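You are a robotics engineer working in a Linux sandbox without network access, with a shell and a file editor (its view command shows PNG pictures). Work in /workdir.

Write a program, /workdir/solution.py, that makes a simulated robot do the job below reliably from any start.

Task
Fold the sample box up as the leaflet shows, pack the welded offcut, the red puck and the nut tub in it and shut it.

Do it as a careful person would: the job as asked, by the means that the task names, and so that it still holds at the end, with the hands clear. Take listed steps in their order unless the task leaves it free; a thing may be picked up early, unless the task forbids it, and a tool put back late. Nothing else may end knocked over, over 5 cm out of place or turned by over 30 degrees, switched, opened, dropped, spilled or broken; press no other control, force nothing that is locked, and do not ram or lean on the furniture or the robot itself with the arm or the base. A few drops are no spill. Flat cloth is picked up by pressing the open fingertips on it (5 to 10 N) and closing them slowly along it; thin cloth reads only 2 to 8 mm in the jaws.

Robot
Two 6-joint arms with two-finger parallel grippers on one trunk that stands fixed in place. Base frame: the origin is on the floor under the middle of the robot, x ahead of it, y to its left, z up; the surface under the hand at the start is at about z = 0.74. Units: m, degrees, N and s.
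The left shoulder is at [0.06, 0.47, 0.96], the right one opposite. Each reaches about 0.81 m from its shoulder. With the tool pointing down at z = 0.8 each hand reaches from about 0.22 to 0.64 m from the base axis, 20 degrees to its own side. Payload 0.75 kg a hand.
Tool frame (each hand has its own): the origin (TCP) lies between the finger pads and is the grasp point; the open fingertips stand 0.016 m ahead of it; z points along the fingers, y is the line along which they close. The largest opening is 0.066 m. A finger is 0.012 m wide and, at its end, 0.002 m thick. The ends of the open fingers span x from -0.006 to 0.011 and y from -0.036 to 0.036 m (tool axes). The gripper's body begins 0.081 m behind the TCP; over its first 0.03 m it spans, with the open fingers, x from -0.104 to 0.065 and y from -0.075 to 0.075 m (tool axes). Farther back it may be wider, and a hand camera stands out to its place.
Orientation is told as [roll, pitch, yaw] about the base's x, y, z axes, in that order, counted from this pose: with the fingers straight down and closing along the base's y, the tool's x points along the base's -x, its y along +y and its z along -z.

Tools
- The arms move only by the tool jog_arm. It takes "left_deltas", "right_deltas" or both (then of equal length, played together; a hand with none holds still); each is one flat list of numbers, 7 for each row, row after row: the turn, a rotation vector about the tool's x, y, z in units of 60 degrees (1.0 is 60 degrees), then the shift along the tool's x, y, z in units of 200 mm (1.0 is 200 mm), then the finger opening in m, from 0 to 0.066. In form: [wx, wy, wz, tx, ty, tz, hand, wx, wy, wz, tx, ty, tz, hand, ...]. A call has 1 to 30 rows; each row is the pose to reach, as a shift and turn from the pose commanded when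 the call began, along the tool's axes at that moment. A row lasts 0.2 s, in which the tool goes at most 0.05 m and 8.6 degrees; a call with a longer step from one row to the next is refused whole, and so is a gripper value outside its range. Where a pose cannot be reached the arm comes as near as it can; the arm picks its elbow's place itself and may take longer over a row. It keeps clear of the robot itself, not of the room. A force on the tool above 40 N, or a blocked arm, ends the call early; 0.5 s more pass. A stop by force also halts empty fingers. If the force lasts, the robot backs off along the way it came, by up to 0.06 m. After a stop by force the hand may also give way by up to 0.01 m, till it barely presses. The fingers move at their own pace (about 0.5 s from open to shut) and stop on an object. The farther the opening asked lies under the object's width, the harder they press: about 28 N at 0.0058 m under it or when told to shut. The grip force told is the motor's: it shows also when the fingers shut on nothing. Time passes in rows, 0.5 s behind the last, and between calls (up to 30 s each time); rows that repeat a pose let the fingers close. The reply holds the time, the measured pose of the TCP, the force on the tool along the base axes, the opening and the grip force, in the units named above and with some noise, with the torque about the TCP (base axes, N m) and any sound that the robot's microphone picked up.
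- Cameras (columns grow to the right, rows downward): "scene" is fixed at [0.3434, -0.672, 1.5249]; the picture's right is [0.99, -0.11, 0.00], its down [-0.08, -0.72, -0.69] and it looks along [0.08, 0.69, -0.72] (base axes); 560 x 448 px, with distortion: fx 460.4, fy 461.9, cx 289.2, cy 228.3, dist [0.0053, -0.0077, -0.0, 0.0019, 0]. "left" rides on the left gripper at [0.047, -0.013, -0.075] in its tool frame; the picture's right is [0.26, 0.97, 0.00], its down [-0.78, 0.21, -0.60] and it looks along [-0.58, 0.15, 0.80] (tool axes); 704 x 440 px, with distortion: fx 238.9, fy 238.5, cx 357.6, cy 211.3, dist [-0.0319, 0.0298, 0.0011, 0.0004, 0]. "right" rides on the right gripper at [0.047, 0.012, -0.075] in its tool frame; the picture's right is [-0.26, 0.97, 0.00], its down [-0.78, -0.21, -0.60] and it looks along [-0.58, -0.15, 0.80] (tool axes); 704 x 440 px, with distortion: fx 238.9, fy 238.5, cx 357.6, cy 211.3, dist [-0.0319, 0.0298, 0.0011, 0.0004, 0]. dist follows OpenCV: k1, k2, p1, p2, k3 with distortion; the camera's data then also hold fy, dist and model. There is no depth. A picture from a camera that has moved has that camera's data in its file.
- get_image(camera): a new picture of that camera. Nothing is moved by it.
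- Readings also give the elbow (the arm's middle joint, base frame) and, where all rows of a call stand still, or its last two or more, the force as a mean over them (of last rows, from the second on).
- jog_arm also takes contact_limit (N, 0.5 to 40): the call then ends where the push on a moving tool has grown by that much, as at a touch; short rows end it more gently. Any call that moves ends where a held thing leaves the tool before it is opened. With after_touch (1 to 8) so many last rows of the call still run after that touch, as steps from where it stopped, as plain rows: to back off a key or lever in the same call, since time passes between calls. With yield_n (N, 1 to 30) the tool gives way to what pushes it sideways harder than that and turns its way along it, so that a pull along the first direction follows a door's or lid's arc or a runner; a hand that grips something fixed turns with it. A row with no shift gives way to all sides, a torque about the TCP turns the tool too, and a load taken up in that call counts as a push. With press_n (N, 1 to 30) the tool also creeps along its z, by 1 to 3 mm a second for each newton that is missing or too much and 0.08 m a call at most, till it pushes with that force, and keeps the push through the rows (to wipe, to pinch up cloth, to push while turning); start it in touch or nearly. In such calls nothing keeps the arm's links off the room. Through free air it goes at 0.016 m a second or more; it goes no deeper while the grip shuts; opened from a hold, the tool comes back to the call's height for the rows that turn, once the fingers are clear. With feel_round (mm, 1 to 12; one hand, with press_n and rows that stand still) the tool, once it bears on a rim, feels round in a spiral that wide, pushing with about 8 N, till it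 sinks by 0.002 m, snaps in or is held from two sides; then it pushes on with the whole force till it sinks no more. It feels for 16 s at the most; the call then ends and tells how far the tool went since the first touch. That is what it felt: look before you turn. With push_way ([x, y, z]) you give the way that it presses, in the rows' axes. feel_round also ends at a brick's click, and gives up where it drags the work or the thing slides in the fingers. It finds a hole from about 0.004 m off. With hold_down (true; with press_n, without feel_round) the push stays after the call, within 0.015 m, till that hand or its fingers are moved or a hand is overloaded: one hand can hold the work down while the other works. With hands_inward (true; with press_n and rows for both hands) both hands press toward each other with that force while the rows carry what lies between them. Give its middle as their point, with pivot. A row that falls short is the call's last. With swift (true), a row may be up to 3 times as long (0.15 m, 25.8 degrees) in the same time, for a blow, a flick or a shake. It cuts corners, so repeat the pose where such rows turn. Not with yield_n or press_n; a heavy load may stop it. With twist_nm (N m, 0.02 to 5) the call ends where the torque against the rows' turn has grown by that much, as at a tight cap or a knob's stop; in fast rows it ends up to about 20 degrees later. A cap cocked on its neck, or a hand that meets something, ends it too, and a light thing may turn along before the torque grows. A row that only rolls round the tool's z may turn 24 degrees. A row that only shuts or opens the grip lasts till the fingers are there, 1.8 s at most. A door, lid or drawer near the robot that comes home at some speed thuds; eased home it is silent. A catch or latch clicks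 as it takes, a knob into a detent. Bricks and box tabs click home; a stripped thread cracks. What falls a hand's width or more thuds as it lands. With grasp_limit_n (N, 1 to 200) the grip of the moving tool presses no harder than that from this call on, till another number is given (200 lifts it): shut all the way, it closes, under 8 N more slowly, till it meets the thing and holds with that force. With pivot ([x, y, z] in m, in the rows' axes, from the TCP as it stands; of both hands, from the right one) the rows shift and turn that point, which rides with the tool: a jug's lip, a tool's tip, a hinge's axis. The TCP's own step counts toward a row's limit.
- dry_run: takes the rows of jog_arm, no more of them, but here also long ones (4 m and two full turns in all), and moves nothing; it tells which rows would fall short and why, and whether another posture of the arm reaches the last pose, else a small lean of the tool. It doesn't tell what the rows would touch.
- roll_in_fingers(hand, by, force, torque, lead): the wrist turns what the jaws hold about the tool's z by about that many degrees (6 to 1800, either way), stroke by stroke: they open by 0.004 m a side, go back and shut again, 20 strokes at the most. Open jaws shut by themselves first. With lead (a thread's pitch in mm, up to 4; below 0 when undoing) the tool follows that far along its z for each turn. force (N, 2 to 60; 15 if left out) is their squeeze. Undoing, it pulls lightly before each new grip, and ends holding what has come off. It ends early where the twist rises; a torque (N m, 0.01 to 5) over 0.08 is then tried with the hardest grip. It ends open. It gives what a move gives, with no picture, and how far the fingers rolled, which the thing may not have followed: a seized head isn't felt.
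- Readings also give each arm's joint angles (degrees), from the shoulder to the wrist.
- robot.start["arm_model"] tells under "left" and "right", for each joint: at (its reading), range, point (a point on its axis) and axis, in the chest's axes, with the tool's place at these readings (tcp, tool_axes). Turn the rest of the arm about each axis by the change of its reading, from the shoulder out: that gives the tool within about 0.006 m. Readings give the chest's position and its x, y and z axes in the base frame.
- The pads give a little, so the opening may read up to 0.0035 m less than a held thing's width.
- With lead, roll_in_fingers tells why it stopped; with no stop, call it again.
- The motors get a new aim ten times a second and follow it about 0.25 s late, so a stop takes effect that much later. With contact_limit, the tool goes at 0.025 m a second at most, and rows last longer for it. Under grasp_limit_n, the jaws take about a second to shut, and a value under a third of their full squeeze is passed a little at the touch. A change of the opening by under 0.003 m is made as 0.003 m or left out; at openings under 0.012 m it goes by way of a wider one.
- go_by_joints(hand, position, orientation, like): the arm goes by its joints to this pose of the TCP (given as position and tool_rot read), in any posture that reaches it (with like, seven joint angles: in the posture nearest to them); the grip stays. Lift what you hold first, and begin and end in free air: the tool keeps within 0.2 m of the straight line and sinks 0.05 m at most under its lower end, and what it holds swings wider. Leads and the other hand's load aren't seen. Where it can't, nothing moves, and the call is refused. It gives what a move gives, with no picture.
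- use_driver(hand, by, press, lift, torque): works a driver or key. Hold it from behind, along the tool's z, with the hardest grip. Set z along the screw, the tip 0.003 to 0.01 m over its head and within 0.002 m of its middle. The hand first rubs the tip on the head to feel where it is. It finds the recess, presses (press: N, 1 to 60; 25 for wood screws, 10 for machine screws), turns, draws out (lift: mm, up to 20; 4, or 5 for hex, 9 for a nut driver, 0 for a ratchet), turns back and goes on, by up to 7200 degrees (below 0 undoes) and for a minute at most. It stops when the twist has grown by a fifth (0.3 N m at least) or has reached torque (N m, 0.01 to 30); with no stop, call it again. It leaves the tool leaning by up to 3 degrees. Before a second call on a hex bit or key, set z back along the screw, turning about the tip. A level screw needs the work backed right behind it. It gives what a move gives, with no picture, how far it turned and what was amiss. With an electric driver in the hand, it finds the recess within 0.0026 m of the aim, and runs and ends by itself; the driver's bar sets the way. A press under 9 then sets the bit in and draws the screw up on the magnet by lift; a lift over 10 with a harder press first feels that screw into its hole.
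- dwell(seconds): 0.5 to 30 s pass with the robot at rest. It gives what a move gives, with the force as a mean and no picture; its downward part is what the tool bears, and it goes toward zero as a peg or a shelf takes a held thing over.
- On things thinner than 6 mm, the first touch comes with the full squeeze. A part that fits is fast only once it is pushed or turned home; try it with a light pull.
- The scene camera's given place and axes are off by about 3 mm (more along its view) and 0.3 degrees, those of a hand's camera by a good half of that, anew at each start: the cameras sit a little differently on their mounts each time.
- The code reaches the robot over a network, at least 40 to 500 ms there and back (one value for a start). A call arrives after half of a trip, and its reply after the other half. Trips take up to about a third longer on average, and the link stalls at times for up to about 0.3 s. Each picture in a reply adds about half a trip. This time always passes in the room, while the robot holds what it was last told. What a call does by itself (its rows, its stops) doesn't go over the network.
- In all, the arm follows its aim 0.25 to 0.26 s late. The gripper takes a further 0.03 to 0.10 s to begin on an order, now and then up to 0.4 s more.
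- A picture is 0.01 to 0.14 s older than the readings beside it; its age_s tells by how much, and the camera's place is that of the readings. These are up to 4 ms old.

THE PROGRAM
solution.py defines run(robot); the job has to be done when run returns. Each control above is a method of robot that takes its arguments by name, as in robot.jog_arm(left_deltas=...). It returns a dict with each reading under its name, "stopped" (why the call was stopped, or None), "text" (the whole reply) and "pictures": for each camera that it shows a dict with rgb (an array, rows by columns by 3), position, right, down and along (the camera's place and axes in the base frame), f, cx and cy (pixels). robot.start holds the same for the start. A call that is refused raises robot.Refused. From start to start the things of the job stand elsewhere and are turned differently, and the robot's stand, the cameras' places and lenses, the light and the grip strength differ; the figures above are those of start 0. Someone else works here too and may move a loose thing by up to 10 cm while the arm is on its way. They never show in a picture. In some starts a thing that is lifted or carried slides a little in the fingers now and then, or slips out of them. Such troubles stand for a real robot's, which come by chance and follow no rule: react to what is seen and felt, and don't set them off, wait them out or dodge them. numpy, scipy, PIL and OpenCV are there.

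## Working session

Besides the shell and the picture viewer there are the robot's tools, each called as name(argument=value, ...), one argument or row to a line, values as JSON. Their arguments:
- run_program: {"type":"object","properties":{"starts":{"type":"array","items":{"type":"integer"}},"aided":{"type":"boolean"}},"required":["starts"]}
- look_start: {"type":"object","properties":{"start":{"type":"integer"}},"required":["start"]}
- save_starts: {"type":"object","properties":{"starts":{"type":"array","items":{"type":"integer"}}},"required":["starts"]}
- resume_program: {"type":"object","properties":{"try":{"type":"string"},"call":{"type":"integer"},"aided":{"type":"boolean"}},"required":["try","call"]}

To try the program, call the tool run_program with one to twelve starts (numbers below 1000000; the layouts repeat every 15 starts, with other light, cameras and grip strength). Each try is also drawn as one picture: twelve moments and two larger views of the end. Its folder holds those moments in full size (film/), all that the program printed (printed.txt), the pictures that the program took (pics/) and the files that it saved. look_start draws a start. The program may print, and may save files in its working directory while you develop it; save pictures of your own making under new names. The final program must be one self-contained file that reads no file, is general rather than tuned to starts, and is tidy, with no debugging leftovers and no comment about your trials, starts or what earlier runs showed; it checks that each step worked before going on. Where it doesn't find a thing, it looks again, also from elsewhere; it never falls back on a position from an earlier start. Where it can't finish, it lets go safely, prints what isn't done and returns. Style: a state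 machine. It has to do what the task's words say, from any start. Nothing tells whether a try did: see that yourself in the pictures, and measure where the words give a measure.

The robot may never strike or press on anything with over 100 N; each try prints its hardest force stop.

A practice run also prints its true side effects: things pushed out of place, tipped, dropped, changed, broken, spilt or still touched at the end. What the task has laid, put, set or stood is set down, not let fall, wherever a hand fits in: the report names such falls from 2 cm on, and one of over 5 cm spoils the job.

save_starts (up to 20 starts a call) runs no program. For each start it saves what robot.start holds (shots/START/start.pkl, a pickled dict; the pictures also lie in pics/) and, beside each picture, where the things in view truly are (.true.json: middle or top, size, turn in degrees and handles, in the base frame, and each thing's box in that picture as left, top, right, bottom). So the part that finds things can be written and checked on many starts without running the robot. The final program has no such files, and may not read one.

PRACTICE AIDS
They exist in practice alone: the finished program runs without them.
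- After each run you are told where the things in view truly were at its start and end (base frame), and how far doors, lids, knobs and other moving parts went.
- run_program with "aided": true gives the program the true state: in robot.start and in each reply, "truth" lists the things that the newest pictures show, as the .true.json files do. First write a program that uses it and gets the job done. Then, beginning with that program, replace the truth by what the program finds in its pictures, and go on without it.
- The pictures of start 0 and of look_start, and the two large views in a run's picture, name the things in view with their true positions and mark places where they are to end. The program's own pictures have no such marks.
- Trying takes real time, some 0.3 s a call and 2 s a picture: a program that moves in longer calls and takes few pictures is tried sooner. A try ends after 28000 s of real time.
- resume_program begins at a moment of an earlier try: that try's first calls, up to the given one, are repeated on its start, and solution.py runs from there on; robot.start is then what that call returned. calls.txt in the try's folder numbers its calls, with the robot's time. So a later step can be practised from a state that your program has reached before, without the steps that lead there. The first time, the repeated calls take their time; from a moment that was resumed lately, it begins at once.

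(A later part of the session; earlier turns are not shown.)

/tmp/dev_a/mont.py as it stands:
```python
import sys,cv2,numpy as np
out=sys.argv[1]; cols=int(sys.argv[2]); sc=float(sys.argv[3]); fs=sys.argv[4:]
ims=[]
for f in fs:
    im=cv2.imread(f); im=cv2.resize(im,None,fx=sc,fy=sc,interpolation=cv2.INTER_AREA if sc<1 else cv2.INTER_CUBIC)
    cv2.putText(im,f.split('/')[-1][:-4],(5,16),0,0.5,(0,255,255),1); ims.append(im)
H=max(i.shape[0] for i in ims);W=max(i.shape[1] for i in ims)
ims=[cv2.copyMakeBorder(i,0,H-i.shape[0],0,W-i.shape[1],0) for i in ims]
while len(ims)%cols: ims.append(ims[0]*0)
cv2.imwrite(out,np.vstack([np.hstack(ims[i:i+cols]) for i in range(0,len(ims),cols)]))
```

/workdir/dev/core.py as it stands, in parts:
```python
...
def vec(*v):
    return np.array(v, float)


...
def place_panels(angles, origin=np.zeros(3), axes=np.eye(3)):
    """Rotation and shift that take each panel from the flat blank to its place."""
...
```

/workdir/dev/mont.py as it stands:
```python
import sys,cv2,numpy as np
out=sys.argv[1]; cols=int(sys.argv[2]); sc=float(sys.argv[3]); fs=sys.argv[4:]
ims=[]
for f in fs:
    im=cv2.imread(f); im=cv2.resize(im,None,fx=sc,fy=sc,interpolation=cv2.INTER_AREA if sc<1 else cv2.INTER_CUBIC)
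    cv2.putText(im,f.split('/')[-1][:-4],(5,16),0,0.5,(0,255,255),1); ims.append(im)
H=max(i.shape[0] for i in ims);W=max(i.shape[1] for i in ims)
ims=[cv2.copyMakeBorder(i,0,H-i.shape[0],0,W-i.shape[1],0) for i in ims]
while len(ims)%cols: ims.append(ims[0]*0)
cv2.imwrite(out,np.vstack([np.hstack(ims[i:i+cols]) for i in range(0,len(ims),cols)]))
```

```bash
cd /workdir; cat dev/job.py; cat dev/aid.py
```

```text
from lid import *

# ---------------------------------------------------------------- the job

# Where each step has the box lie (x, y, heading) when its lid points to the left; else they are mirrored.
HOMES = {'far side': (405, -45, 28), 'near side': (416, -29, -13), 'far ear': (400, 0, 12), 'front': (410, -20, -15),
         'roll': (415, 12, 8), 'back ears': (410, 0, 0), 'flap': (405, -40, 25), 'back': (410, -25, -8), 'lid': (410, -20, -22)}
# Where the offcut goes in the box, and the two places for the round things.
OFFCUT_SEAT, ROUND_SEATS = (-43, -8), ((6, 23), (46, -7))
# Hands' places (x, y to their own side, z) and backward pitches from which the table is looked over.
LOOKOUTS = (((290, 170, 1090), (5, -18)), ((320, 300, 1060), (5, -18)), ((340, 115, 1010), (0, -22)))
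MOST_SETBACKS = 6
SETBACKS = Trouble, ValueError, cv2.error   # the last two are raised where a fit breaks down on a poor picture


class Job(Packer):
    """The state machine. Each state does what is still missing of its part and returns the next state."""

    def __init__(self, robot):
        super().__init__(robot)
        self.near = self.far = 0       # the sides of the box toward the robot and away from it
        self.creased = set()           # the creases that have been broken
        self.interrupted = None        # the state to go back to after a recovery

    def run(self):
        state = 'survey'
        while state:
            self.enter(state)  # dev
            try:
                following = getattr(self, state)()
                self.setbacks *= state == 'recover'
            except SETBACKS as trouble:
                print(f'{state}: {trouble}')
                self.setbacks += 1
                if state != 'recover':
                    self.interrupted = state
                following = 'recover' if self.setbacks <= MOST_SETBACKS else 'give_up'
            state = following

    def home(self, step):
        x, y, angle = HOMES[step]
        return vec(x, y, angle) if self.near < 0 else vec(x, -y, 180 - angle)

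    # ---- looking round

    def overview(self, place, pitches):
        views = []
        for pitch in pitches:
            self.travel({hand: Aim(vec(*place) * [1, np.sign(SHOULDER[hand][1]), 1], rot(Y * pitch) @ FINGERS_DOWN, OPEN) for hand in HANDS})
            views += [self.view(hand) for hand in HANDS]
        self.park(*HANDS)
        return [self.view('scene')] + views

    def find_everything(self):
        """Look the table over, from more places if need be, until the box and all items are found."""
        views, box_found, missing = [], False, self.items
        for place, pitches in LOOKOUTS:
            views += self.overview(place, pitches)
            box_found = box_found or self.find_box(views[-5:])
            if box_found:
                self.table = self.table or Table(views)
                missing = self.find_items(views, missing)
                if not missing:
                    break
        if not box_found:
            raise Trouble('the box is not to be seen')
        for item in missing:
            item.pose = None
        self.take_stock()
        self.report_items()  # dev
        return views

    def survey(self):
        self.find_everything()
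        self.near = -1 if cos(self.belief.x[5]) > 0 else 1
        self.far = -self.near
        self.report('survey', None, True)  # dev
        return 'clear_table'

    def recover(self):
        self.withdraw()
        if self.table:
            self.belief.doubt(5)
            self.find_creases(self.find_everything()[:5])
            self.report('recovered', None, True)  # dev
        if self.near:
            self.clear_table()
        return self.interrupted

    def give_up(self):
        with contextlib.suppress(*SETBACKS):
            self.withdraw()
        print(f'Not done: {self.interrupted.replace("_", " ")}, and what follows it.')

    # ---- making room

    def work_area(self):
        """Points of the card at all places where the blank is going to lie."""
        points = []
        for place in [*self.slide_path(self.home('far side')), *map(self.home, HOMES)]:
            with self.imagining(place):
                points.append(self.card_points()[::2])
        return np.concatenate(points)

    def move_aside(self, item, area):
        """Set an item down on the nearest spot that is well out of the way and within easy reach."""
        self.take_stock(but=item)
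        start = self.whereabouts(item)
        spots = [spot for spot in block(range(300, 620, 20), range(-460, 461, 20), [TABLE])
                 if min(stretch(hand, spot, FINGERS_DOWN) for hand in HANDS) < 560 and np.linalg.norm(spot - start[:3]) > 40]
        for spot in sorted(spots, key=lambda spot: np.linalg.norm(spot - start[:3])):
            goal = vec(*spot, start[3])
            if self.table.is_free(spot, 45) and gap_between(item.spheres(goal), area) > 28 and gap_between(item.spheres(goal), self.surroundings) > 35:
                options = self.with_routes(item, self.plan_transfer(item, goal, range(0, 360, 45)))
                if options and options[0][0] > 6:
                    self.transfer(item, self.choose(options, f'move the {item.name}'))
                    break
        self.take_stock()

    def clear_table(self):
        area = self.work_area()
        for item in self.items:
            if item.pose is not None and gap_between(item.spheres(item.pose), area) < 10:
                self.move_aside(item, area)
        return 'raise_handle'

    # ---- folding

    def raise_handle(self):
        """Fold an ear up, by which the flat blank can be moved."""
        if not self.handles():
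            ears = [(end, side) for side in (self.near, self.far) for end in ('front ear', 'back ear')]
            options = [(room, cost + 40 * rank, ear) for rank, ear in enumerate(ears) for room, cost, _ in self.plan_straddle(ear)]
            self.straddle(self.choose(options, 'fold an ear'), 140, 60, None)
        return 'raise_sides'

    def crease(self, name, angle, home):
        if name not in self.creased and self.angle(name) < 20:
            self.bend(name, angle + 3 * min(self.setbacks, 3), home)
        self.creased.add(name)

    def fold_up(self, name, goal, enough, home):
        """Fold a broken crease until it stays; if it does not come up, it will be broken again."""
        if self.angle(name) < enough:
            self.creased.discard(name)
            self.straddle(name, goal, enough, home)
            self.creased.add(name)

    def raise_sides(self):
        for side, home in ((self.far, self.home('far side')), (self.near, self.home('near side'))):
            wall = 'side', side
            if self.angle(wall) >= 64:
                continue
            if not any(wall not in chain(handle) for handle in self.handles()):
                self.straddle(('front ear', -side), 140, 60, home)
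            self.crease(wall, 51, home)
            self.crease(('wing', side), 53, home)
            for ear in (('front ear', side), ('back ear', side)):
                if self.angle(ear) > 25:
                    self.fold_up(wall, 90, 38, home)
                    self.turn_ear(ear, -45, home)
            self.fold_up(wall, 150, 67, home)
        return 'fold_front_ears'

    def fold_ear(self, ear, end, enough, home):
        for _ in range(3):
            if self.angle(ear) >= enough:
                return
            self.turn_ear(ear, end, home)
        if self.angle(ear) < enough:
            raise Trouble(f'the {kind(ear)} does not stay in')

    def fold_front_ears(self):
        self.fold_ear(('front ear', self.near), 150, 62, self.home('near side'))
        self.fold_ear(('front ear', self.far), 150, 62, self.home('far ear'))
        self.clicks = 0
        return 'roll_front_wall'

    def roll_front_wall(self):
        if self.clicks < 2:
            self.crease('front', 52, self.home('front'))
            self.roll_front(self.near, self.home('roll'))
        return 'fold_back_ears'

    def fold_back_ears(self):
        for side in (self.near, self.far):
            self.fold_ear(('back ear', side), 180, 72, self.home('back ears'))
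        return 'fold_lid_flaps'

    def fold_lid_flaps(self):
        for name, goal, enough, home in ((('wing', self.near), 176, 86, 'back ears'), (('wing', self.far), 176, 86, 'flap'), ('flap', 96, 48, 'flap')):
            self.crease(name, 45 if name == 'flap' else 53, self.home(home))
            self.fold_up(name, goal, enough, self.home(home))
        return 'raise_back_wall'

    def raise_back_wall(self):
        if self.angle('back') < 14:
            self.bend('back', 60, self.home('back'))
        if self.angle('back') < 33:
            self.raise_back(self.prepare(self.plan_lid, self.home('lid'), 'raise the back wall'))
        return 'pack'

    # ---- packing and shutting

    def seatings(self):
        """The ways to arrange the items in the box that leave those in it where they are."""
        for mirror, order in itertools.product((1, -1), (1, -1)):
            seats = [vec(x * mirror, y, CARD, 0) for x, y in (OFFCUT_SEAT, *ROUND_SEATS[::order])]
            yield sum(np.linalg.norm((item.seat - seat)[:2]) for item, seat in zip(self.items, seats) if item.seat is not None), seats

    def is_packed(self, item):
        """Whether an item lies in the box, clear of where the wings, the flap and the back wall go."""
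        if item.seat is None:
            return False
        points = posed(np.concatenate(item.solids), item.seat)
        return abs(points[:, 0]).max() < 73 and -41 < points[:, 1].min() and points[:, 1].max() < 51

    def plan_seat_item(self, item, seat):
        self.take_stock(but=item)
        return ranked(self.plan_transfer(item, self.in_box(seat), (0, 180, 15, -15, 165, 195) if item.round else (0, 180)))

    def plan_packing(self):
        """The arrangements of the items; one that needs an item to be set down on the way has next to no room."""
        least = min(misfit for misfit, _ in self.seatings())
        for misfit, seats in self.seatings():
            if misfit <= least + 1:
                bests = [(self.plan_seat_item(item, seat) or [(1, 50)])[0] for item, seat in zip(self.items, seats)
                         if not self.is_packed(item) and self.whereabouts(item) is not None]
                self.take_stock()
                yield min((best[0] for best in bests), default=30), sum(best[1] for best in bests) / 3, seats

    def pack_item(self, item, seat):
        options = self.with_routes(item, self.plan_seat_item(item, seat))
        if not options:
            self.move_aside(item, self.card_points())
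            options = self.with_routes(item, self.plan_seat_item(item, seat))
        self.transfer(item, self.choose(options, f'pack the {item.name}'))
        self.take_stock()
        self.report_items()  # dev

    def pack(self):
        if not all(map(self.is_packed, self.items)):
            seats = self.prepare(self.plan_packing, self.home('lid'), 'pack the box')
            for item, seat in zip(self.items, seats):
                if self.whereabouts(item) is None:
                    raise Trouble(f'the {item.name} is not to be seen')
                for _ in range(2):
                    if not self.is_packed(item):
                        self.pack_item(item, seat)
                if not self.is_packed(item):
                    raise Trouble(f'the {item.name} does not lie well')
        return 'shut'

    def is_shut(self):
        return self.angle('back') > 80 and self.angle('back') + self.angle('lid') > 173

    def shut(self):
        if not self.is_shut():
            self.shut_lid(*self.prepare(self.plan_lid, self.home('lid'), 'shut the lid'))
        self.park(*HANDS)
        self.call('dwell', seconds=3)
        found = self.find_box(self.overview(*LOOKOUTS[0]))
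        self.report('final', None, True)  # dev
        if not (found and self.is_shut()):
            raise Trouble('the lid has not stayed shut')
        print('The box is folded, packed and shut.')


def run(robot):
    Job(robot).run()
import os,pickle,re,sys,time
from job import *
np.set_printoptions(precision=1,suppress=True,linewidth=220,legacy='1.25')
KNOWN=set(['stopped','text','time','chest position','chest axes','truth','pictures','arm_model','taken','stops so far'])
TRUE={'front':'front wall','top':'wall top','inner':'inner wall','back':'back wall','lid':'lid','flap':'lid flap'}
for s,n in ((1,'right'),(-1,'left')):
    TRUE['side',s]=n+' side'; TRUE['front ear',s]=n+' front ear'; TRUE['back ear',s]=n+' back ear'; TRUE['wing',s]=n+' lid wing'
def short(k): return k if isinstance(k,str) else ''.join(w[0] for w in k[0].split()).upper()+'+-'[k[1]<0]
def I(v): return '['+' '.join(str(int(round(float(a)))) for a in v)+']'
def draw(belief,view,path):
    im=view.rgb.clip(0,255).astype(np.uint8)[...,::-1].copy(); belief.seat(view)
    idx,px,n,_,oc=belief.edges(view,np.zeros((6,STATE_SIZE)))
    for p,o in zip(px,oc): cv2.circle(im,tuple(int(v) for v in np.round(p*4)),3,(255,0,0) if o else (0,255,255),-1,cv2.LINE_AA,2)
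    cv2.imwrite(path,im)
class Dev:
    """mixin: logging, truth, saved shots, resume"""
    n=0; T={}; now=0; stop_at=None
    def call(self,control,**kw):
        r=super().call(control,**kw); self.n+=1; self.now=r.get('time',self.now)
        if r.get('truth'): self.T={**self.T,**{t['name'].replace('sample box ',''):t for t in r['truth']}}
        ex={k:v for k,v in r.items() if k not in KNOWN and not k.startswith(('left_','right_')) and 'joints allow' not in k}
        if ex or r.get('stopped'): print('   !!',self.n,str(r.get('stopped') or ex)[:150])
        return r
    def view(self,camera):
        v=super().view(camera); v.n=self.n; return v
    def dump(self,views,name,**more):
        keep=[v.rgb for v in views]
        for v in views: v.rgb=v.rgb.clip(0,255).astype(np.uint8)
        pickle.dump(dict(views=views,belief=self.belief,truth=self.T,**more),open(name,'wb'))
        for v,k in zip(views,keep): v.rgb=k
    def saw(self,views,trial,shares):
        if len(shares)>1 and shares[0]<1: print('   look',self.n,*[f'{s:.2f}' for s in shares])
        for v in views: draw(trial,v,f'look_{v.n:03d}.jpg')
        A=self.true_angles()
        if len(shares)>1 or any(abs(trial.angle(k)-a)>8 for k,a in A.items()): self.dump(views,f'look_{self.n:03d}.pkl')
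    def saw_item(self,view,item,pose,sure,held=None):
        im=view.rgb.clip(0,255).astype(np.uint8)[...,::-1].copy(); m=silhouette(view,item.solids,pose)
        cv2.drawContours(im,cv2.findContours(m,cv2.RETR_LIST,cv2.CHAIN_APPROX_NONE)[0],-1,(255,0,255)); cv2.imwrite(f'look_{view.n:03d}i.jpg',im)
        self.dump([view],f'item_{self.n:03d}.pkl',item=item.name,pose=pose,held=held)
        t=self.T.get(item.name); e=I(pose[:3]+Z*item.height/2-1000*np.array(t['centre'])) if t else ''
        print('   item',self.n,item.name[-4:],f'{sure:.1f}',e,'' if held is None else 'slip'+I((pose-held)[:3]))
    def true_angles(self): return {k:self.T[v]['now'] for k,v in TRUE.items() if v in self.T}
    def tell(self,what,room,cost,plan):
        B=self.belief
        def txt(p):
            if isinstance(p,Aim): return I(B.to_box(p.fingertip()))+I(p.R[:,2]@B.axes*10)
            if isinstance(p,Straddle): return f'{p.hand[0]} {I(p.spot[:2])} {p.lean} {p.flip}'
            if isinstance(p,np.ndarray): return I(p[:,2]@B.axes*10) if p.ndim==2 else I(p) if len(p)<5 else ''
            if isinstance(p,(tuple,list)): return ' '.join(map(txt,p))
            return str(p).replace('left','l').replace('right','r')
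        print(f'  > {what} room {room:.0f}:',txt(plan))
    def report(self,tag='',hand=None,est=False):
        A=self.true_angles(); P=self.__dict__.setdefault('told',{}); s=''
        for k,a in A.items():
            e=self.belief.angle(k); off=est and abs(e-a)>5
            if abs(a-P.get(k,0))>2.9 or off: s+=f' {short(k)}={a:.0f}'+(f'({e:.0f})' if off else ''); P[k]=a
        if not A and est:
            for k,e in self.belief.angles.items():
                if abs(e-P.get(k,0))>4: s+=f' {short(k)}~{e:.0f}'; P[k]=e
        t=self.T.get('sample box')
        if t:
            c=np.r_[1000*np.array(t['centre']),t['yaw']]
            if abs(c-P.get('box',0)).max()>4: s+=f" box{I(c)}"; P['box']=c
            d=self.belief.x[PLACE]-c[[0,1,3]]; d[2]=wrap(d[2])
            if est and (abs(d).max()>9 or tag=='mid'): s+=f' OFF{I(d)}'
        for h in ([hand] if isinstance(hand,str) else hand or []):
            a=self.actual(h); m=self.aim(h)
            s+=f' |{h[0]} e{I((a.p-m.p)@self.belief.axes)} o{a.opening:.0f}'
        print(f'[{self.n}] {tag}:{s}')
    def test_pinch(self,hand,shut):
        for f in getattr(self,'limits',()):
            self.move({hand:[shut]},step=9,stay=6,grasp_limit_n=f); self.report(f'limit {f} grip {self.arms[hand].grip}',hand)
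    def track(self,hand,start=False):
        t=self.T.get('sample box'); a=self.actual(hand)
        if not t: return
        now=(a.p,atan2(a.R[1,1],a.R[0,1]),1000*np.array(t['centre']),t['yaw'])
        if start: self.t0=now; return
        p,y,c,h=self.t0; turn=wrap(now[1]-y); pred=now[0]+rot(Z*turn)@(c-p)
        if getattr(self,'tracking',0): print('      moved',I([*((now[2]-c)@self.belief.axes)[:2],now[3]-h]),'holder says',I([*((pred-c)@self.belief.axes)[:2],turn]),'F',I(self.arms[other(hand)].force),I(self.arms[hand].force))
    def mark(self,hand):
        M=self.__dict__.setdefault('marks',[]); M.append((hand,self.arms[hand].q.copy())); B=self.belief
        if getattr(self,'marking',0): print('   marks',*[np.round([B.to_box(Aim(*B.tool(h,q)[:2],66).fingertip(f))[2] for f in (1,-1)],1) for h,q in M[-3:]])
    def report_items(self):
        o=[]
        for it in self.items:
            p=self.whereabouts(it); t=self.T.get(it.name)
            o.append(it.name[-4:]+' '+('?' if p is None else I(p[[0,1,3]]) if it.seat is None else 'in'+I(it.seat[[0,1,3]]))+(f" e{I(p[:2]-1000*np.array(t['centre'][:2]))}" if t and p is not None else ''))
        print('   items',*o)
    def show(self,*names,hands=HANDS):
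        A=self.true_angles(); B=self.belief
        print('      ',' '.join(f"{short(k)}={A[k]:.1f}" for k in names if k in A),*[I(B.to_box(self.actual(h).fingertip())) for h in hands])
    def enter(self,state):
        print(f'== {state} n={self.n} t={self.now:.0f} cpu={time.process_time():.0f}',flush=True); self.save(state)
        if state==self.stop_at: raise StopIteration
    def save(self,state=''):
        pickle.dump({k:v for k,v in self.__dict__.items() if k not in ('robot','stop_at')},open(f'state_{self.n:03d}.pkl','wb'))
    def load(self,path): self.__dict__.update(pickle.load(open('/workdir/runs/'+path,'rb')))
class D(Dev,Job): pass
def go(robot,state=None,path=None,stop_at=None,cls=D,most=6,**attrs):
    import job; job.MOST_SETBACKS=most
    try:
        if path and '/' not in path:
            d=path+'_'+os.getcwd().split('_')[-1]; n=re.search(rf'== {state} n=(\d+)',open(f'/workdir/runs/{d}/printed.txt').read())[1]; path=f'{d}/state_{int(n):03d}.pkl'
        if path: b=cls.__new__(cls); b.robot=robot; b.load(path)
        else: b=cls(robot)
        b.stop_at=stop_at; b.__dict__.update(attrs)
        if state:
            name='survey'; b.survey=lambda:(b.__dict__.pop('survey'),state)[1]; b.enter=lambda s:b.__dict__.pop('enter')
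        b.run()
    except StopIteration: pass
    except Exception:
        import traceback; print(traceback.format_exc()[-1100:])
    print(' '*3000)
```

```bash
cd /workdir; cd dev; R=../runs/086_start115; python3 mont.py ../v/a.png 2 1.0 $R/look_603i.jpg $R/look_617.jpg $R/look_632.jpg $R/look_633.jpg $R/look_635.jpg $R/look_636.jpg; python3 mont.py ../v/b.png 2 1.2 $R/film/10_1194s.png $R/film/11_1258s.png $R/look_638.jpg $R/look_663.jpg; sed -n 606,630p $R/calls.txt | cut -c1-200
```

```text
606 1139.3 s get_image
607 1140.7 s jog_arm
608 1143.0 s jog_arm
609 1146.1 s jog_arm
610 1146.2 s get_image
611 1147.5 s jog_arm
612 1152.5 s jog_arm
613 1155.4 s jog_arm
614 1157.5 s jog_arm
615 1159.1 s jog_arm
616 1160.8 s jog_arm
617 1160.9 s get_image
618 1162.8 s jog_arm
619 1163.7 s jog_arm
620 1165.3 s jog_arm
621 1166.8 s jog_arm
622 1168.5 s jog_arm
623 1169.9 s jog_arm
624 1171.4 s jog_arm
625 1172.8 s jog_arm
626 1174.3 s jog_arm
627 1176.0 s jog_arm
628 1179.8 s jog_arm
629 1181.5 s jog_arm
630 1185.0 s jog_arm
```

View /workdir/v/a.png

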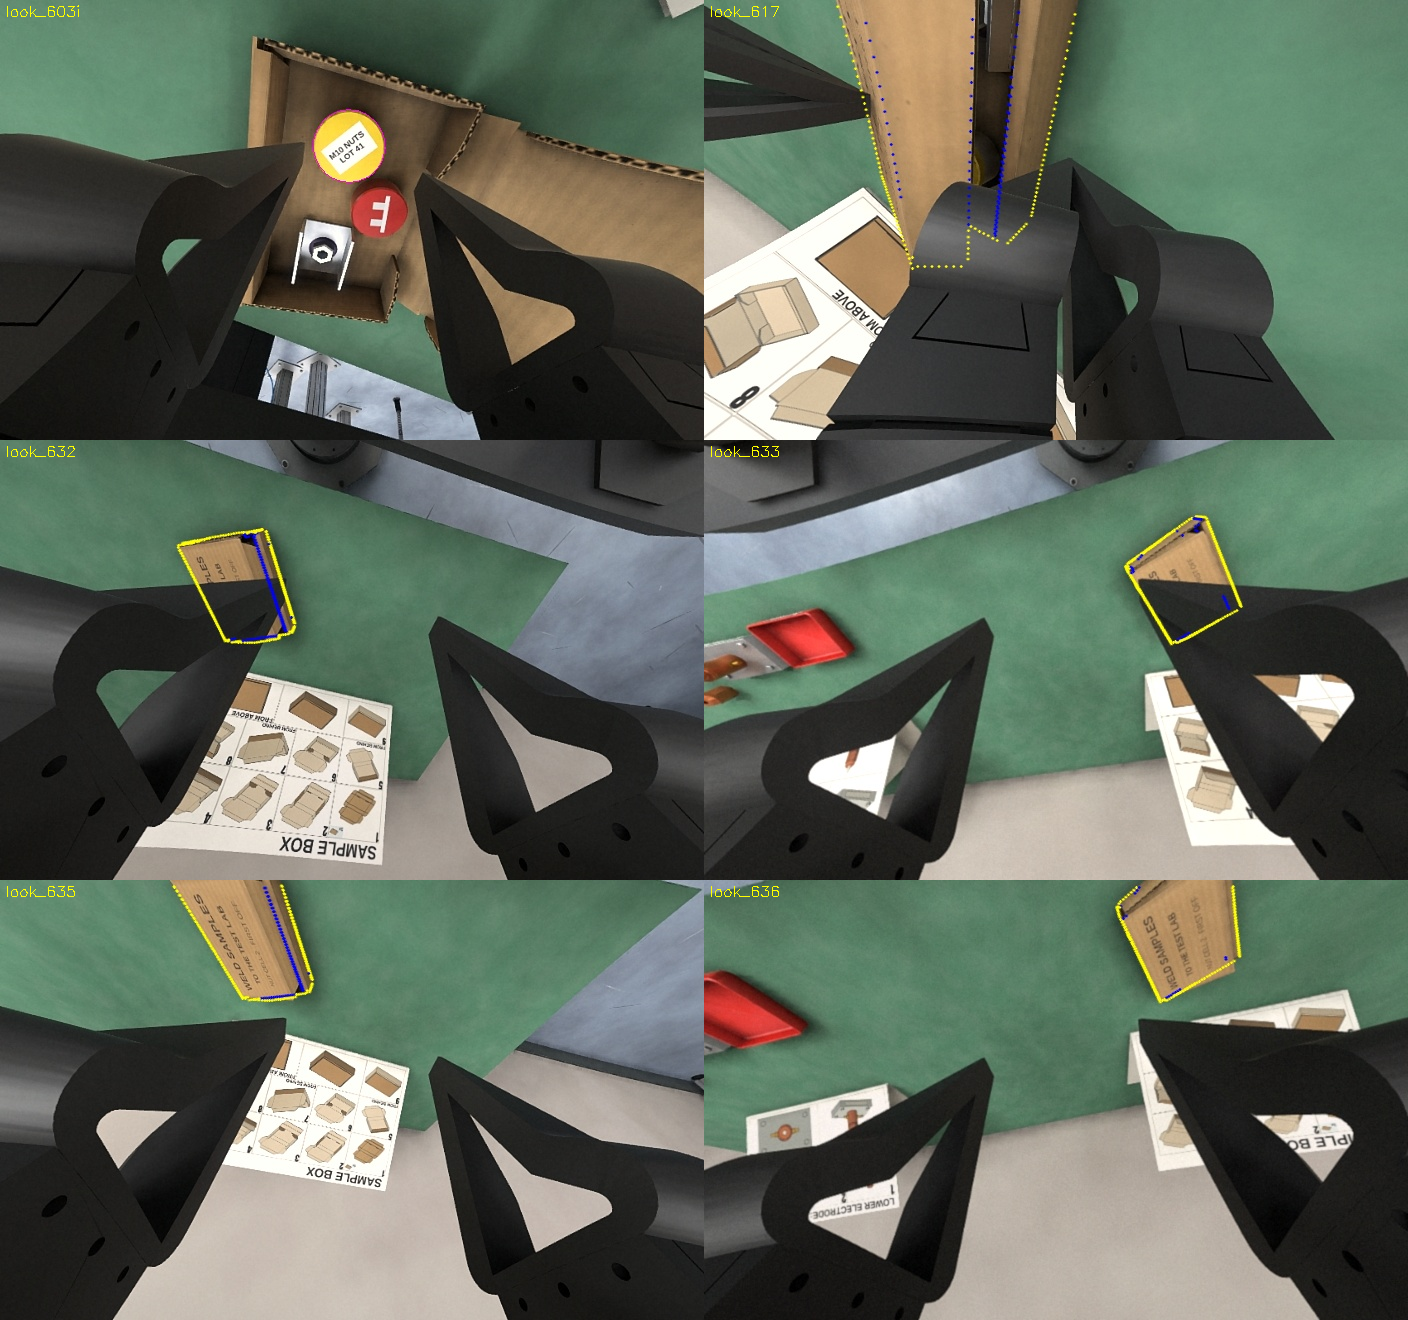

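View /workdir/v/b.png

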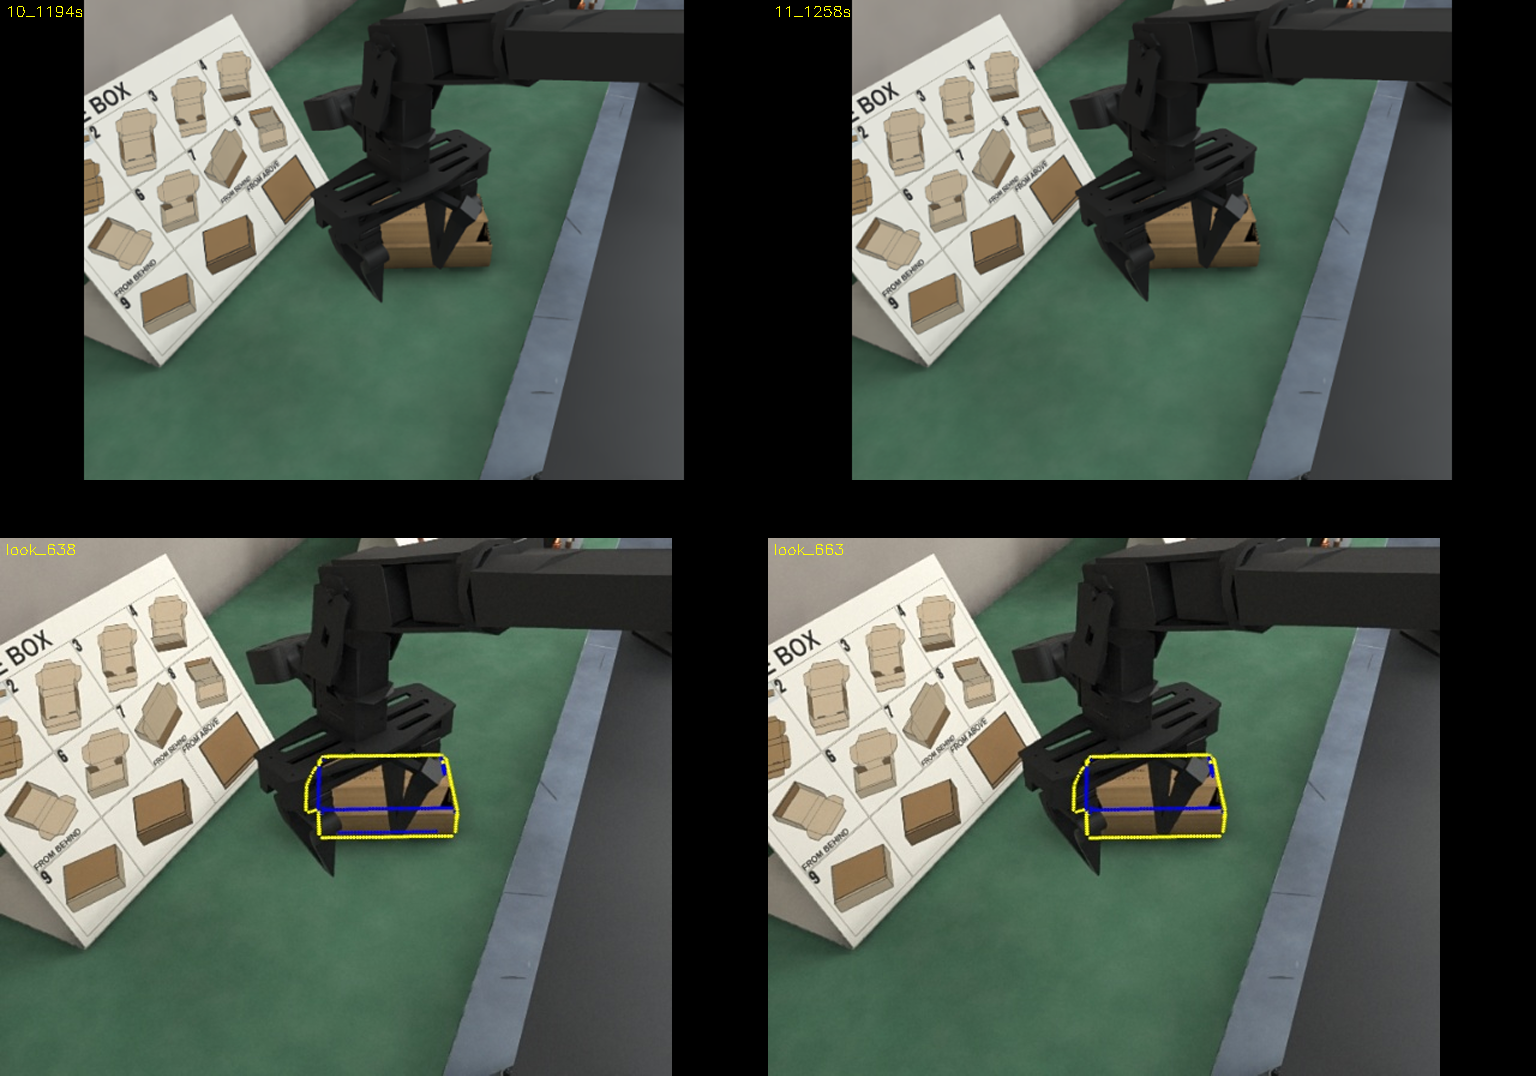

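```bash
cd /workdir; for r in 086_start108 086_start109 086_start110 086_start111 086_start112 086_start113 086_start114 086_start116 086_start117 086_start99 086_start105 085_start99; do echo $r; awk '/^== shut/{p=1} p' runs/$r/printed.txt | grep -E "back=.* lid=.* flap=.*\[|lid low|shut the lid" | head -8 | cut -c1-110; done
```

```text
086_start108
  > shut the lid room 28: l 0 [2 -6 -8] [0 4 -9]
[633] lid low: lid=62 |l e[2 1 2] o0 |r e[-1 1 0] o0
       back=90.8 lid=63.0 flap=60.5 [2 -1 70] [1 -64 62]
       back=89.9 lid=65.1 flap=74.0 [2 -1 69] [1 -59 54]
[638] flap (-53, 44, 66): back=84 lid=74 flap=85 |l e[2 1 0] o0 |r e[1 3 2] o0
       back=83.5 lid=73.6 flap=84.6 [2 -1 68] [1 -52 47]
       back=82.1 lid=75.2 flap=95.7 [2 -1 68] [1 -46 44]
       back=82.6 lid=80.2 flap=92.7 [3 -3 61] [0 -49 41]
086_start109
  > shut the lid room 28: r 0 [-2 -6 -8] [0 4 -9]
[656] lid low: lid=63 |l e[0 -1 1] o0 |r e[-1 2 0] o0
[660] flap (-63, 63, 65): back=88 lid=69 flap=59 |l e[-2 1 0] o0 |r e[-2 3 -3] o0
       back=87.6 lid=69.1 flap=58.9 [-3 -64 64] [-2 1 66]
       back=85.5 lid=72.0 flap=72.1 [-2 -59 57] [-1 2 66]
[662] flap (-53, 44, 66): back=82 lid=77 flap=86 BE+=90 |l e[-3 4 4] o0 |r e[0 0 -2] o0
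       back=81.8 lid=77.2 flap=85.7 [-3 -51 49] [0 -2 67]
       back=82.1 lid=78.5 flap=96.8 [-3 -45 44] [0 -2 65]
086_start110
  > shut the lid room 27: l 0 [2 -6 -8] [0 4 -9]
[655] lid low: lid=62 |l e[2 -1 2] o0 |r e[-1 -1 2] o0
       back=90.9 lid=62.3 flap=52.5 [3 -1 71] [1 -65 65]
       back=90.8 lid=62.6 flap=69.5 [3 -1 71] [1 -61 57]
[660] flap (-53, 44, 66): back=85 lid=70 flap=81 |l e[3 1 2] o0 |r e[1 2 4] o0
       back=85.0 lid=70.4 flap=80.7 [3 -1 70] [1 -54 49]
       back=82.2 lid=73.6 flap=95.0 [3 -1 70] [1 -46 44]
       back=82.3 lid=78.6 flap=86.1 [5 -4 64] [0 -51 40]
086_start111
  > shut the lid room 27: l 0 [2 -6 -8] [0 4 -9]
[615] lid low: lid=61 |l e[2 1 2] o0 |r e[-2 0 0] o0
       back=90.8 lid=61.8 flap=63.1 [3 0 72] [1 -62 65]
       back=90.4 lid=62.6 flap=77.6 [3 0 72] [1 -58 59]
[621] flap (-53, 44, 66): back=83 lid=73 flap=86 |l e[3 1 2] o0 |r e[1 4 5] o0
       back=82.9 lid=72.9 flap=85.9 [3 -1 70] [1 -50 50]
       back=81.3 lid=75.2 flap=98.3 [3 -1 69] [1 -44 46]
       back=82.3 lid=79.1 flap=92.6 [5 -3 64] [1 -48 43]
086_start112
  > shut the lid room 28: r 0 [-2 -6 -8] [0 4 -9]
[674] lid low: lid=62 |l e[2 0 1] o0 |r e[-2 0 2] o0
       back=90.7 lid=62.1 flap=63.1 [1 -63 65] [-2 -1 71]
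[679] flap (-59, 55, 65): back=86 lid=68 flap=73 |l e[1 3 2] o0 |r e[-2 1 1] o0
       back=86.5 lid=68.2 flap=72.9 [1 -58 58] [-2 -1 70]
[680] flap (-53, 45, 66): back=82 lid=76 flap=83 BE+=91 BE-=90 |l e[1 3 2] o0 |r e[-2 0 1] o0
       back=81.5 lid=76.0 flap=82.9 [1 -52 48] [-2 -2 70]
       back=81.2 lid=76.0 flap=94.0 [0 -46 44] [-2 -3 69]
086_start113
  > shut the lid room 28: r 0 [-2 -6 -8] [0 4 -9]
[720] lid low: lid=61 |l e[2 1 -1] o0 |r e[-3 2 2] o0
       back=90.5 lid=61.6 flap=69.4 [1 -60 66] [-4 0 72]
       back=88.4 lid=65.4 flap=78.2 [1 -57 59] [-5 1 70]
[725] flap (-52, 45, 66): back=82 lid=74 flap=87 |l e[1 3 5] o0 |r e[-4 3 0] o0
       back=82.5 lid=73.8 flap=86.7 [1 -50 51] [-4 1 69]
       back=81.5 lid=75.7 flap=98.5 [1 -45 47] [-4 1 68]
       back=83.6 lid=83.2 flap=90.0 [2 -48 44] [-3 -1 56]
086_start114
  > shut the lid room 28: r 0 [-2 -6 -8] [0 4 -9]
[663] lid low: lid=62 |l e[0 -2 -1] o0 |r e[-1 0 2] o0
       back=90.6 lid=62.4 flap=63.9 [0 -63 65] [-1 -2 71]
       back=88.9 lid=65.4 flap=78.5 [-1 -58 57] [-2 -2 70]
[668] flap (-52, 45, 66): back=82 lid=76 flap=84 |l e[-1 2 3] o0 |r e[0 -2 1] o0
       back=81.7 lid=75.7 flap=83.5 [-1 -52 49] [0 -5 70]
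       back=81.4 lid=76.3 flap=98.6 [-1 -45 45] [1 -4 69]
       back=82.3 lid=79.3 flap=91.3 [0 -50 41] [-1 -6 64]
086_start116
  > shut the lid room 29: r 0 [-2 -6 -8] [0 4 -9]
[655] lid low: lid=62 |l e[1 1 0] o0 |r e[-2 0 2] o0
       back=90.8 lid=62.5 flap=57.6 [0 -65 54] [-2 -1 71]
       back=90.8 lid=62.6 flap=71.6 [0 -60 48] [-2 -1 71]
       back=90.7 lid=62.6 flap=88.7 [0 -54 43] [-2 -1 71]
       back=90.6 lid=62.6 flap=100.0 [-1 -49 41] [-4 -1 71]
       back=87.1 lid=75.5 flap=97.9 [-1 -49 40] [-5 0 60]
       back=84.8 lid=88.1 flap=87.9 [0 -50 42] [-5 0 49]
086_start117
  > shut the lid room 28: r 0 [-2 -6 -8] [0 4 -9]
[657] lid low: lid=62 |l e[3 0 1] o0 |r e[-2 0 1] o0
       back=90.9 lid=62.3 flap=66.0 [0 -62 66] [-1 -1 70]
       back=90.9 lid=66.8 flap=76.6 [0 -57 59] [-1 -1 70]
       back=90.9 lid=75.8 flap=84.8 [0 -51 50] [-1 -1 68]
       back=90.9 lid=76.5 flap=94.3 [0 -44 46] [-1 -1 68]
       back=90.9 lid=79.3 flap=88.0 [0 -48 42] [-2 -4 63]
       back=90.9 lid=86.5 flap=87.8 [0 -48 43] [-1 -5 52]
086_start99
  > shut the lid room 28: r 0 [-2 -6 -8] [0 4 -9]
[664] lid low: lid=64 |l e[3 0 1] o0 |r e[0 0 -1] o0
       back=90.7 lid=64.4 flap=63.2 [-1 -64 60] [0 -2 69]
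       back=88.8 lid=67.2 flap=74.4 [-1 -60 54] [-1 -2 68]
[670] flap (-53, 44, 66): back=82 lid=76 flap=83 |l e[-1 2 2] o0 |r e[-1 0 -1] o0
       back=82.2 lid=75.8 flap=83.2 [-1 -53 47] [-1 -2 67]
       back=81.8 lid=76.4 flap=96.6 [-1 -46 44] [-1 -2 67]
       back=82.6 lid=79.7 flap=95.8 [-1 -48 42] [-3 -4 62]
086_start105
  > shut the lid room 28: r 0 [-2 -6 -8] [0 4 -9]
[705] lid low: lid=63 |l e[-1 1 -1] o0 |r e[-2 0 1] o0
       back=90.7 lid=62.9 flap=59.3 [-1 -64 63] [-2 -2 71]
       back=88.0 lid=66.5 flap=72.5 [0 -59 55] [-2 -2 71]
[710] flap (-52, 45, 66): back=82 lid=76 flap=81 |l e[-1 2 1] o0 |r e[-3 0 0] o0
       back=81.5 lid=75.8 flap=81.2 [-1 -52 46] [-3 -2 68]
       back=81.4 lid=76.3 flap=94.4 [-1 -46 43] [-3 -2 68]
       back=82.4 lid=79.3 flap=89.5 [0 -50 40] [-4 -4 63]
085_start99
  > shut the lid room 28: r 0 [-2 -6 -8] [0 4 -9]
[635] lid low: lid=62 flap=48(43) |l e[2 -1 1] o0 |r e[1 -1 2] o0
       back=90.7 lid=62.8 flap=61.7 [-1 -64 68] [1 -3 72]
[639] flap (-60, 55, 65): back=88 lid=68 flap=73 |l e[-1 3 3] o0 |r e[0 -1 0] o0
       back=87.6 lid=68.1 flap=73.2 [-1 -59 59] [0 -3 70]
[640] flap (-53, 45, 66): back=81 lid=76 flap=84 BE+=89 BE-=89 |l e[-1 5 5] o0 |r e[1 -2 1] o0
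       back=81.3 lid=76.0 flap=83.9 [-1 -51 51] [1 -4 70]
       back=81.5 lid=76.7 flap=93.4 [-1 -43 46] [1 -4 70]
```

```bash
cd /workdir/dev; grep -n "PANELS\b" core.py | head; sed -n '/^CARD/,/^def posed/p' core.py | head -120; cat > t110.py <<'E'
from job import *
np.set_printoptions(precision=1,suppress=True)
for tag,st in (('115',[(89.1,64.3,64.3),(82.8,72.9,71.4),(81.6,76.9,86.6),(81.9,77.9,87.0),(82.6,80,78.7),(83.2,81.5,77.4),(83.2,81.8,82.7)]),
               ('114',[(81.7,75.7,83.5),(81.4,76.3,98.6),(82.3,79.3,91.3),(87,96,83)]),('99',[(81.3,76,83.9),(81.5,76.7,93.4)]),('110',[(82.2,73.6,95),(82.3,78.6,86.1)])):
    for b,l,f in st:
        P=place_panels({'back':b,'lid':l,'flap':f}); ax,sh=P['flap']
        print(tag,b,l,f,'tip',(ax@vec(0,232.7,0)+sh)[1:],'hinge',(ax@vec(0,204,0)+sh)[1:])
E
python3 t110.py; awk '/^== shut/{p=1} p' ../runs/085_start99/printed.txt | head -24 | cut -c1-140
```

```text
166:PANELS = lay_out_blank()
167:NAMES = list(PANELS)
172:    return [] if name == 'base' else chain(PANELS[name].parent) + [name]
182:        panel = PANELS[name]
199:    for number, panel in enumerate(PANELS.values()):
225:            met = (share > 0) & inside(PANELS[name].outline, start[:2] + share[:, None] * ways[:, :2])
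512:            change[:, SLOT[name]] = np.isin(EDGE_PANEL, MOVED_BY[name]) * (turning(R @ PANELS[name].pivot + t) @ (R @ PANELS[name].axis))
CARD = 3.0


class Panel:
    """A piece of the blank. Box axes: from the middle of the base, y toward the lid, z up from the table."""

    def __init__(self, parent, pivot, axis, outline):
        self.parent, self.axis = parent, np.asarray(axis, float)
        self.pivot = vec(*pivot, CARD / 2)
        self.outline = np.array(outline, float)


def whole(half):
    return half + [(-x, y) for x, y in half[::-1]]


def lay_out_blank():
    panels = {
        'base': Panel(None, (0, 0), Z, whole([(84, -59.2), (84, 59)])),
        'front': Panel('base', (0, -59.2), -X, whole([(84, -59.2), (85.5, -64), (85.5, -96.4)])),
        'top': Panel('front', (0, -96.4), -X, whole([(81.2, -96.4), (81.2, -103.1)])),
        'inner': Panel('top', (0, -103.1), -X, whole([(81.2, -103.1), (78.4, -138), (63, -138), (61.6, -141),
                                                      (30, -141), (28.6, -138)])),
        'back': Panel('base', (0, 59), X, whole([(84, 59), (84, 96)])),
        'lid': Panel('back', (0, 96), X, whole([(79.7, 96), (79.7, 204)])),
        'flap': Panel('lid', (0, 204), X, whole([(74.5, 204), (63.3, 232.7)])),
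    }
    for s in (1, -1):
        def mirrored(points):
            return [(s * x, y) for x, y in points]
        panels['side', s] = Panel('base', (84 * s, 0), -s * Y, mirrored([(84, -56.2), (120.9, -56.2), (120.9, 56.2), (84, 56.2)]))
        panels['front ear', s] = Panel(('side', s), (0, -55.7), -X, mirrored([(87, -56.2), (87, -103), (109, -103), (119, -83), (119, -56.2)]))
        panels['back ear', s] = Panel(('side', s), (0, 55.7), X, mirrored([(87, 56.2), (87, 100.1), (109, 100.1), (119, 80.2), (119, 56.2)]))
        panels['wing', s] = Panel('lid', (79.5 * s, 0), -s * Y, mirrored([(79.7, 197.5), (108.4, 186.5), (108.4, 134.6), (102.8, 122.9), (96.9, 113.7),
                                                                          (91.2, 107.7), (85.2, 103.8), (79.7, 102.7)]))
    return panels


PANELS = lay_out_blank()
NAMES = list(PANELS)
HINGES = NAMES[1:]


def chain(name):
    return [] if name == 'base' else chain(PANELS[name].parent) + [name]


MOVED_BY = {name: [number for number, panel in enumerate(NAMES) if name in chain(panel)] for name in HINGES}


def place_panels(angles, origin=np.zeros(3), axes=np.eye(3)):
    """Rotation and shift that take each panel from the flat blank to its place."""
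    placed = {'base': (axes, origin)}
    for name in HINGES:
        panel = PANELS[name]
        R, t = placed[panel.parent]
        turn = rot(panel.axis * angles.get(name, 0.0))
        placed[name] = (R @ turn, t + R @ (panel.pivot - turn @ panel.pivot))
    return placed


def inside(outline, points):
    a, b = outline, np.roll(outline, -1, 0)
    x, y = points[:, :1], points[:, 1:2]
    crossing = a[:, 0] + (y - a[:, 1]) * (b[:, 0] - a[:, 0]) / (b[:, 1] - a[:, 1] + 1e-12)
    return (((a[:, 1] > y) != (b[:, 1] > y)) & (x < crossing)).sum(1) % 2 == 1


def sample_edges(step=4.0):
    """Points along the panels' edges: panel number, place on the blank, and outward normal."""
    rows = []
    for number, panel in enumerate(PANELS.values()):
        for a, b in zip(panel.outline, np.roll(panel.outline, -1, 0)):
            length = np.linalg.norm(b - a)
            if length < 8:
                continue
            normal = vec(b[1] - a[1], a[0] - b[0]) / length
            if inside(panel.outline, ((a + b) / 2 + normal)[None])[0]:
                normal = -normal
            for share in np.linspace(2.5 / length, 1 - 2.5 / length, max(2, int(length / step))):
                rows.append((number, *(a + (b - a) * share), CARD / 2, *normal, 0))
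    rows = np.array(rows)
    return rows[:, 0].astype(int), rows[:, 1:4], rows[:, 4:7]


EDGE_PANEL, EDGE_POINT, EDGE_NORMAL = sample_edges()


def cast(placed, eye, targets):
    """For each ray from the eye to a target and each panel: at what share of the way the ray meets it (inf if never)."""
    hits = np.full((len(targets), len(NAMES)), np.inf)
    for number, name in enumerate(NAMES):
        R, t = placed[name]
        start = (eye - t) @ R
        ways = (targets - eye) @ R
        for level in (CARD, 0.0) if start[2] < CARD / 2 else (0.0, CARD):
            share = (level - start[2]) / (ways[:, 2] + 1e-12)
            met = (share > 0) & inside(PANELS[name].outline, start[:2] + share[:, None] * ways[:, :2])
            hits[met, number] = share[met]
    return hits


# ---------------------------------------------------------------- cameras

MOUNT = {
    'left': (vec(47, -12.5, -75), orthonormal([[0.2574, -0.7752, -0.5769], [0.9663, 0.2064, 0.1537], [0, -0.597, 0.8022]])),
    'right': (vec(47, 12.5, -75), orthonormal([[-0.2554, -0.7753, -0.5777], [0.9668, -0.2052, -0.152], [0, -0.5973, 0.802]])),
}
TIP = vec(3.5, 0, 16.4)   # middle of the closed fingertips, in tool axes


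class View:
    """A picture, with the lens and the place of its camera; for a hand's camera, also the hand and its joints' readings."""

    def __init__(self, picture, gain=1, hand=None, q=None):
        self.rgb, self.hand, self.q = np.float32(gain) * picture['rgb'], hand, q
        self.eye = 1000 * np.array(picture['position'], float)
        self.axes = orthonormal(np.array([picture['right'], picture['down'], picture['along']]).T)
        self.told = self.eye, self.axes
        self.K = np.array([[picture['f'], 0, picture['cx']], [0, picture.get('fy', picture['f']), picture['cy']], [0, 0, 1.0]])
115 89.1 64.3 64.3 tip [-60.6  70.5] hinge [-37.9  88. ]
115 82.8 72.9 71.4 tip [-55.4  62.6] hinge [-35.9  83.7]
115 81.6 76.9 86.6 tip [-49.5  52.3] hinge [-37.4  78.3]
115 81.9 77.9 87.0 tip [-49.8  49.6] hinge [-38.5  76. ]
115 82.6 80 78.7 tip [-54.4  46. ] hinge [-40.6  71.2]
115 83.2 81.5 77.4 tip [-55.5  42.1] hinge [-42.1  67.4]
115 83.2 81.8 82.7 tip [-53.2  40.2] hinge [-42.3  66.8]
114 81.7 75.7 83.5 tip [-50.6  55.3] hinge [-36.7  80.3]
114 81.4 76.3 98.6 tip [-43.6  51.5] hinge [-36.8  79.4]
114 82.3 79.3 91.3 tip [-48.4  45.3] hinge [-40.   72.7]
114 87 96 83 tip [-50.4   4.3] hinge [-48.4  32.9]
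99 81.3 76 83.9 tip [-50.2  55.3] hinge [-36.4  80.5]
99 81.5 76.7 93.4 tip [-46.3  51.4] hinge [-37.2  78.7]
110 82.2 73.6 95 tip [-45.3  55.8] hinge [-35.9  82.9]
110 82.3 78.6 86.1 tip [-50.7  47.7] hinge [-39.5  74.1]
== shut n=622 t=1135 cpu=78
  > shut the lid room 28: r 0 [-2 -6 -8] [0 4 -9]
[626] pressed: |l e[-1 -1 0] o0
[630] back up: back=91 lid=10 |l e[-1 -1 0] o0 |r e[-1 4 2] o0
[631] lid over: lid=45 BE+=92 |l e[-1 -1 0] o0 |r e[2 -1 1] o0
[635] lid low: lid=62 flap=48(43) |l e[2 -1 1] o0 |r e[1 -1 2] o0
[638] flap (-63, 66, 65): flap=62 |l e[-1 2 2] o0 |r e[1 -2 2] o0
       back=90.7 lid=62.8 flap=61.7 [-1 -64 68] [1 -3 72]
[639] flap (-60, 55, 65): back=88 lid=68 flap=73 |l e[-1 3 3] o0 |r e[0 -1 0] o0
       back=87.6 lid=68.1 flap=73.2 [-1 -59 59] [0 -3 70]
[640] flap (-53, 45, 66): back=81 lid=76 flap=84 BE+=89 BE-=89 |l e[-1 5 5] o0 |r e[1 -2 1] o0
       back=81.3 lid=76.0 flap=83.9 [-1 -51 51] [1 -4 70]
[641] flap (-45, 42, 68): flap=93 |l e[-1 4 3] o0 |r e[1 -1 3] o0
       back=81.5 lid=76.7 flap=93.4 [-1 -43 46] [1 -4 70]
[642] flap (-46, 42, 76): lid=79 flap=84 |l e[-2 -1 -1] o0 |r e[0 0 7] o0
       back=82.4 lid=79.2 flap=83.8 [-2 -49 42] [0 -6 65]
   !! 643 stopped in row 4 (right hand): the force on the tool passed its limit at 40 N (the readings are from after the stop); the commande
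[644] flap (-48, 42, 83): |l e[-2 2 3] o0 |r e[-1 1 10] o0
       back=83.3 lid=81.9 flap=83.1 [-3 -48 46] [-1 -7 60]
shut: the flap has not gone in
== recover n=644 t=1175 cpu=79
   items fcut in[52 -7 -182] e[-2 -6] puck in[-7 26 -202] e[4 -5]  tub in[-47 -10 -202] e[3 -1]
[657] recovered: back=51 lid=47 flap=50(43) BE+=89(95) box[421 13 741 -158]
== shut n=657 t=1196 cpu=132
```

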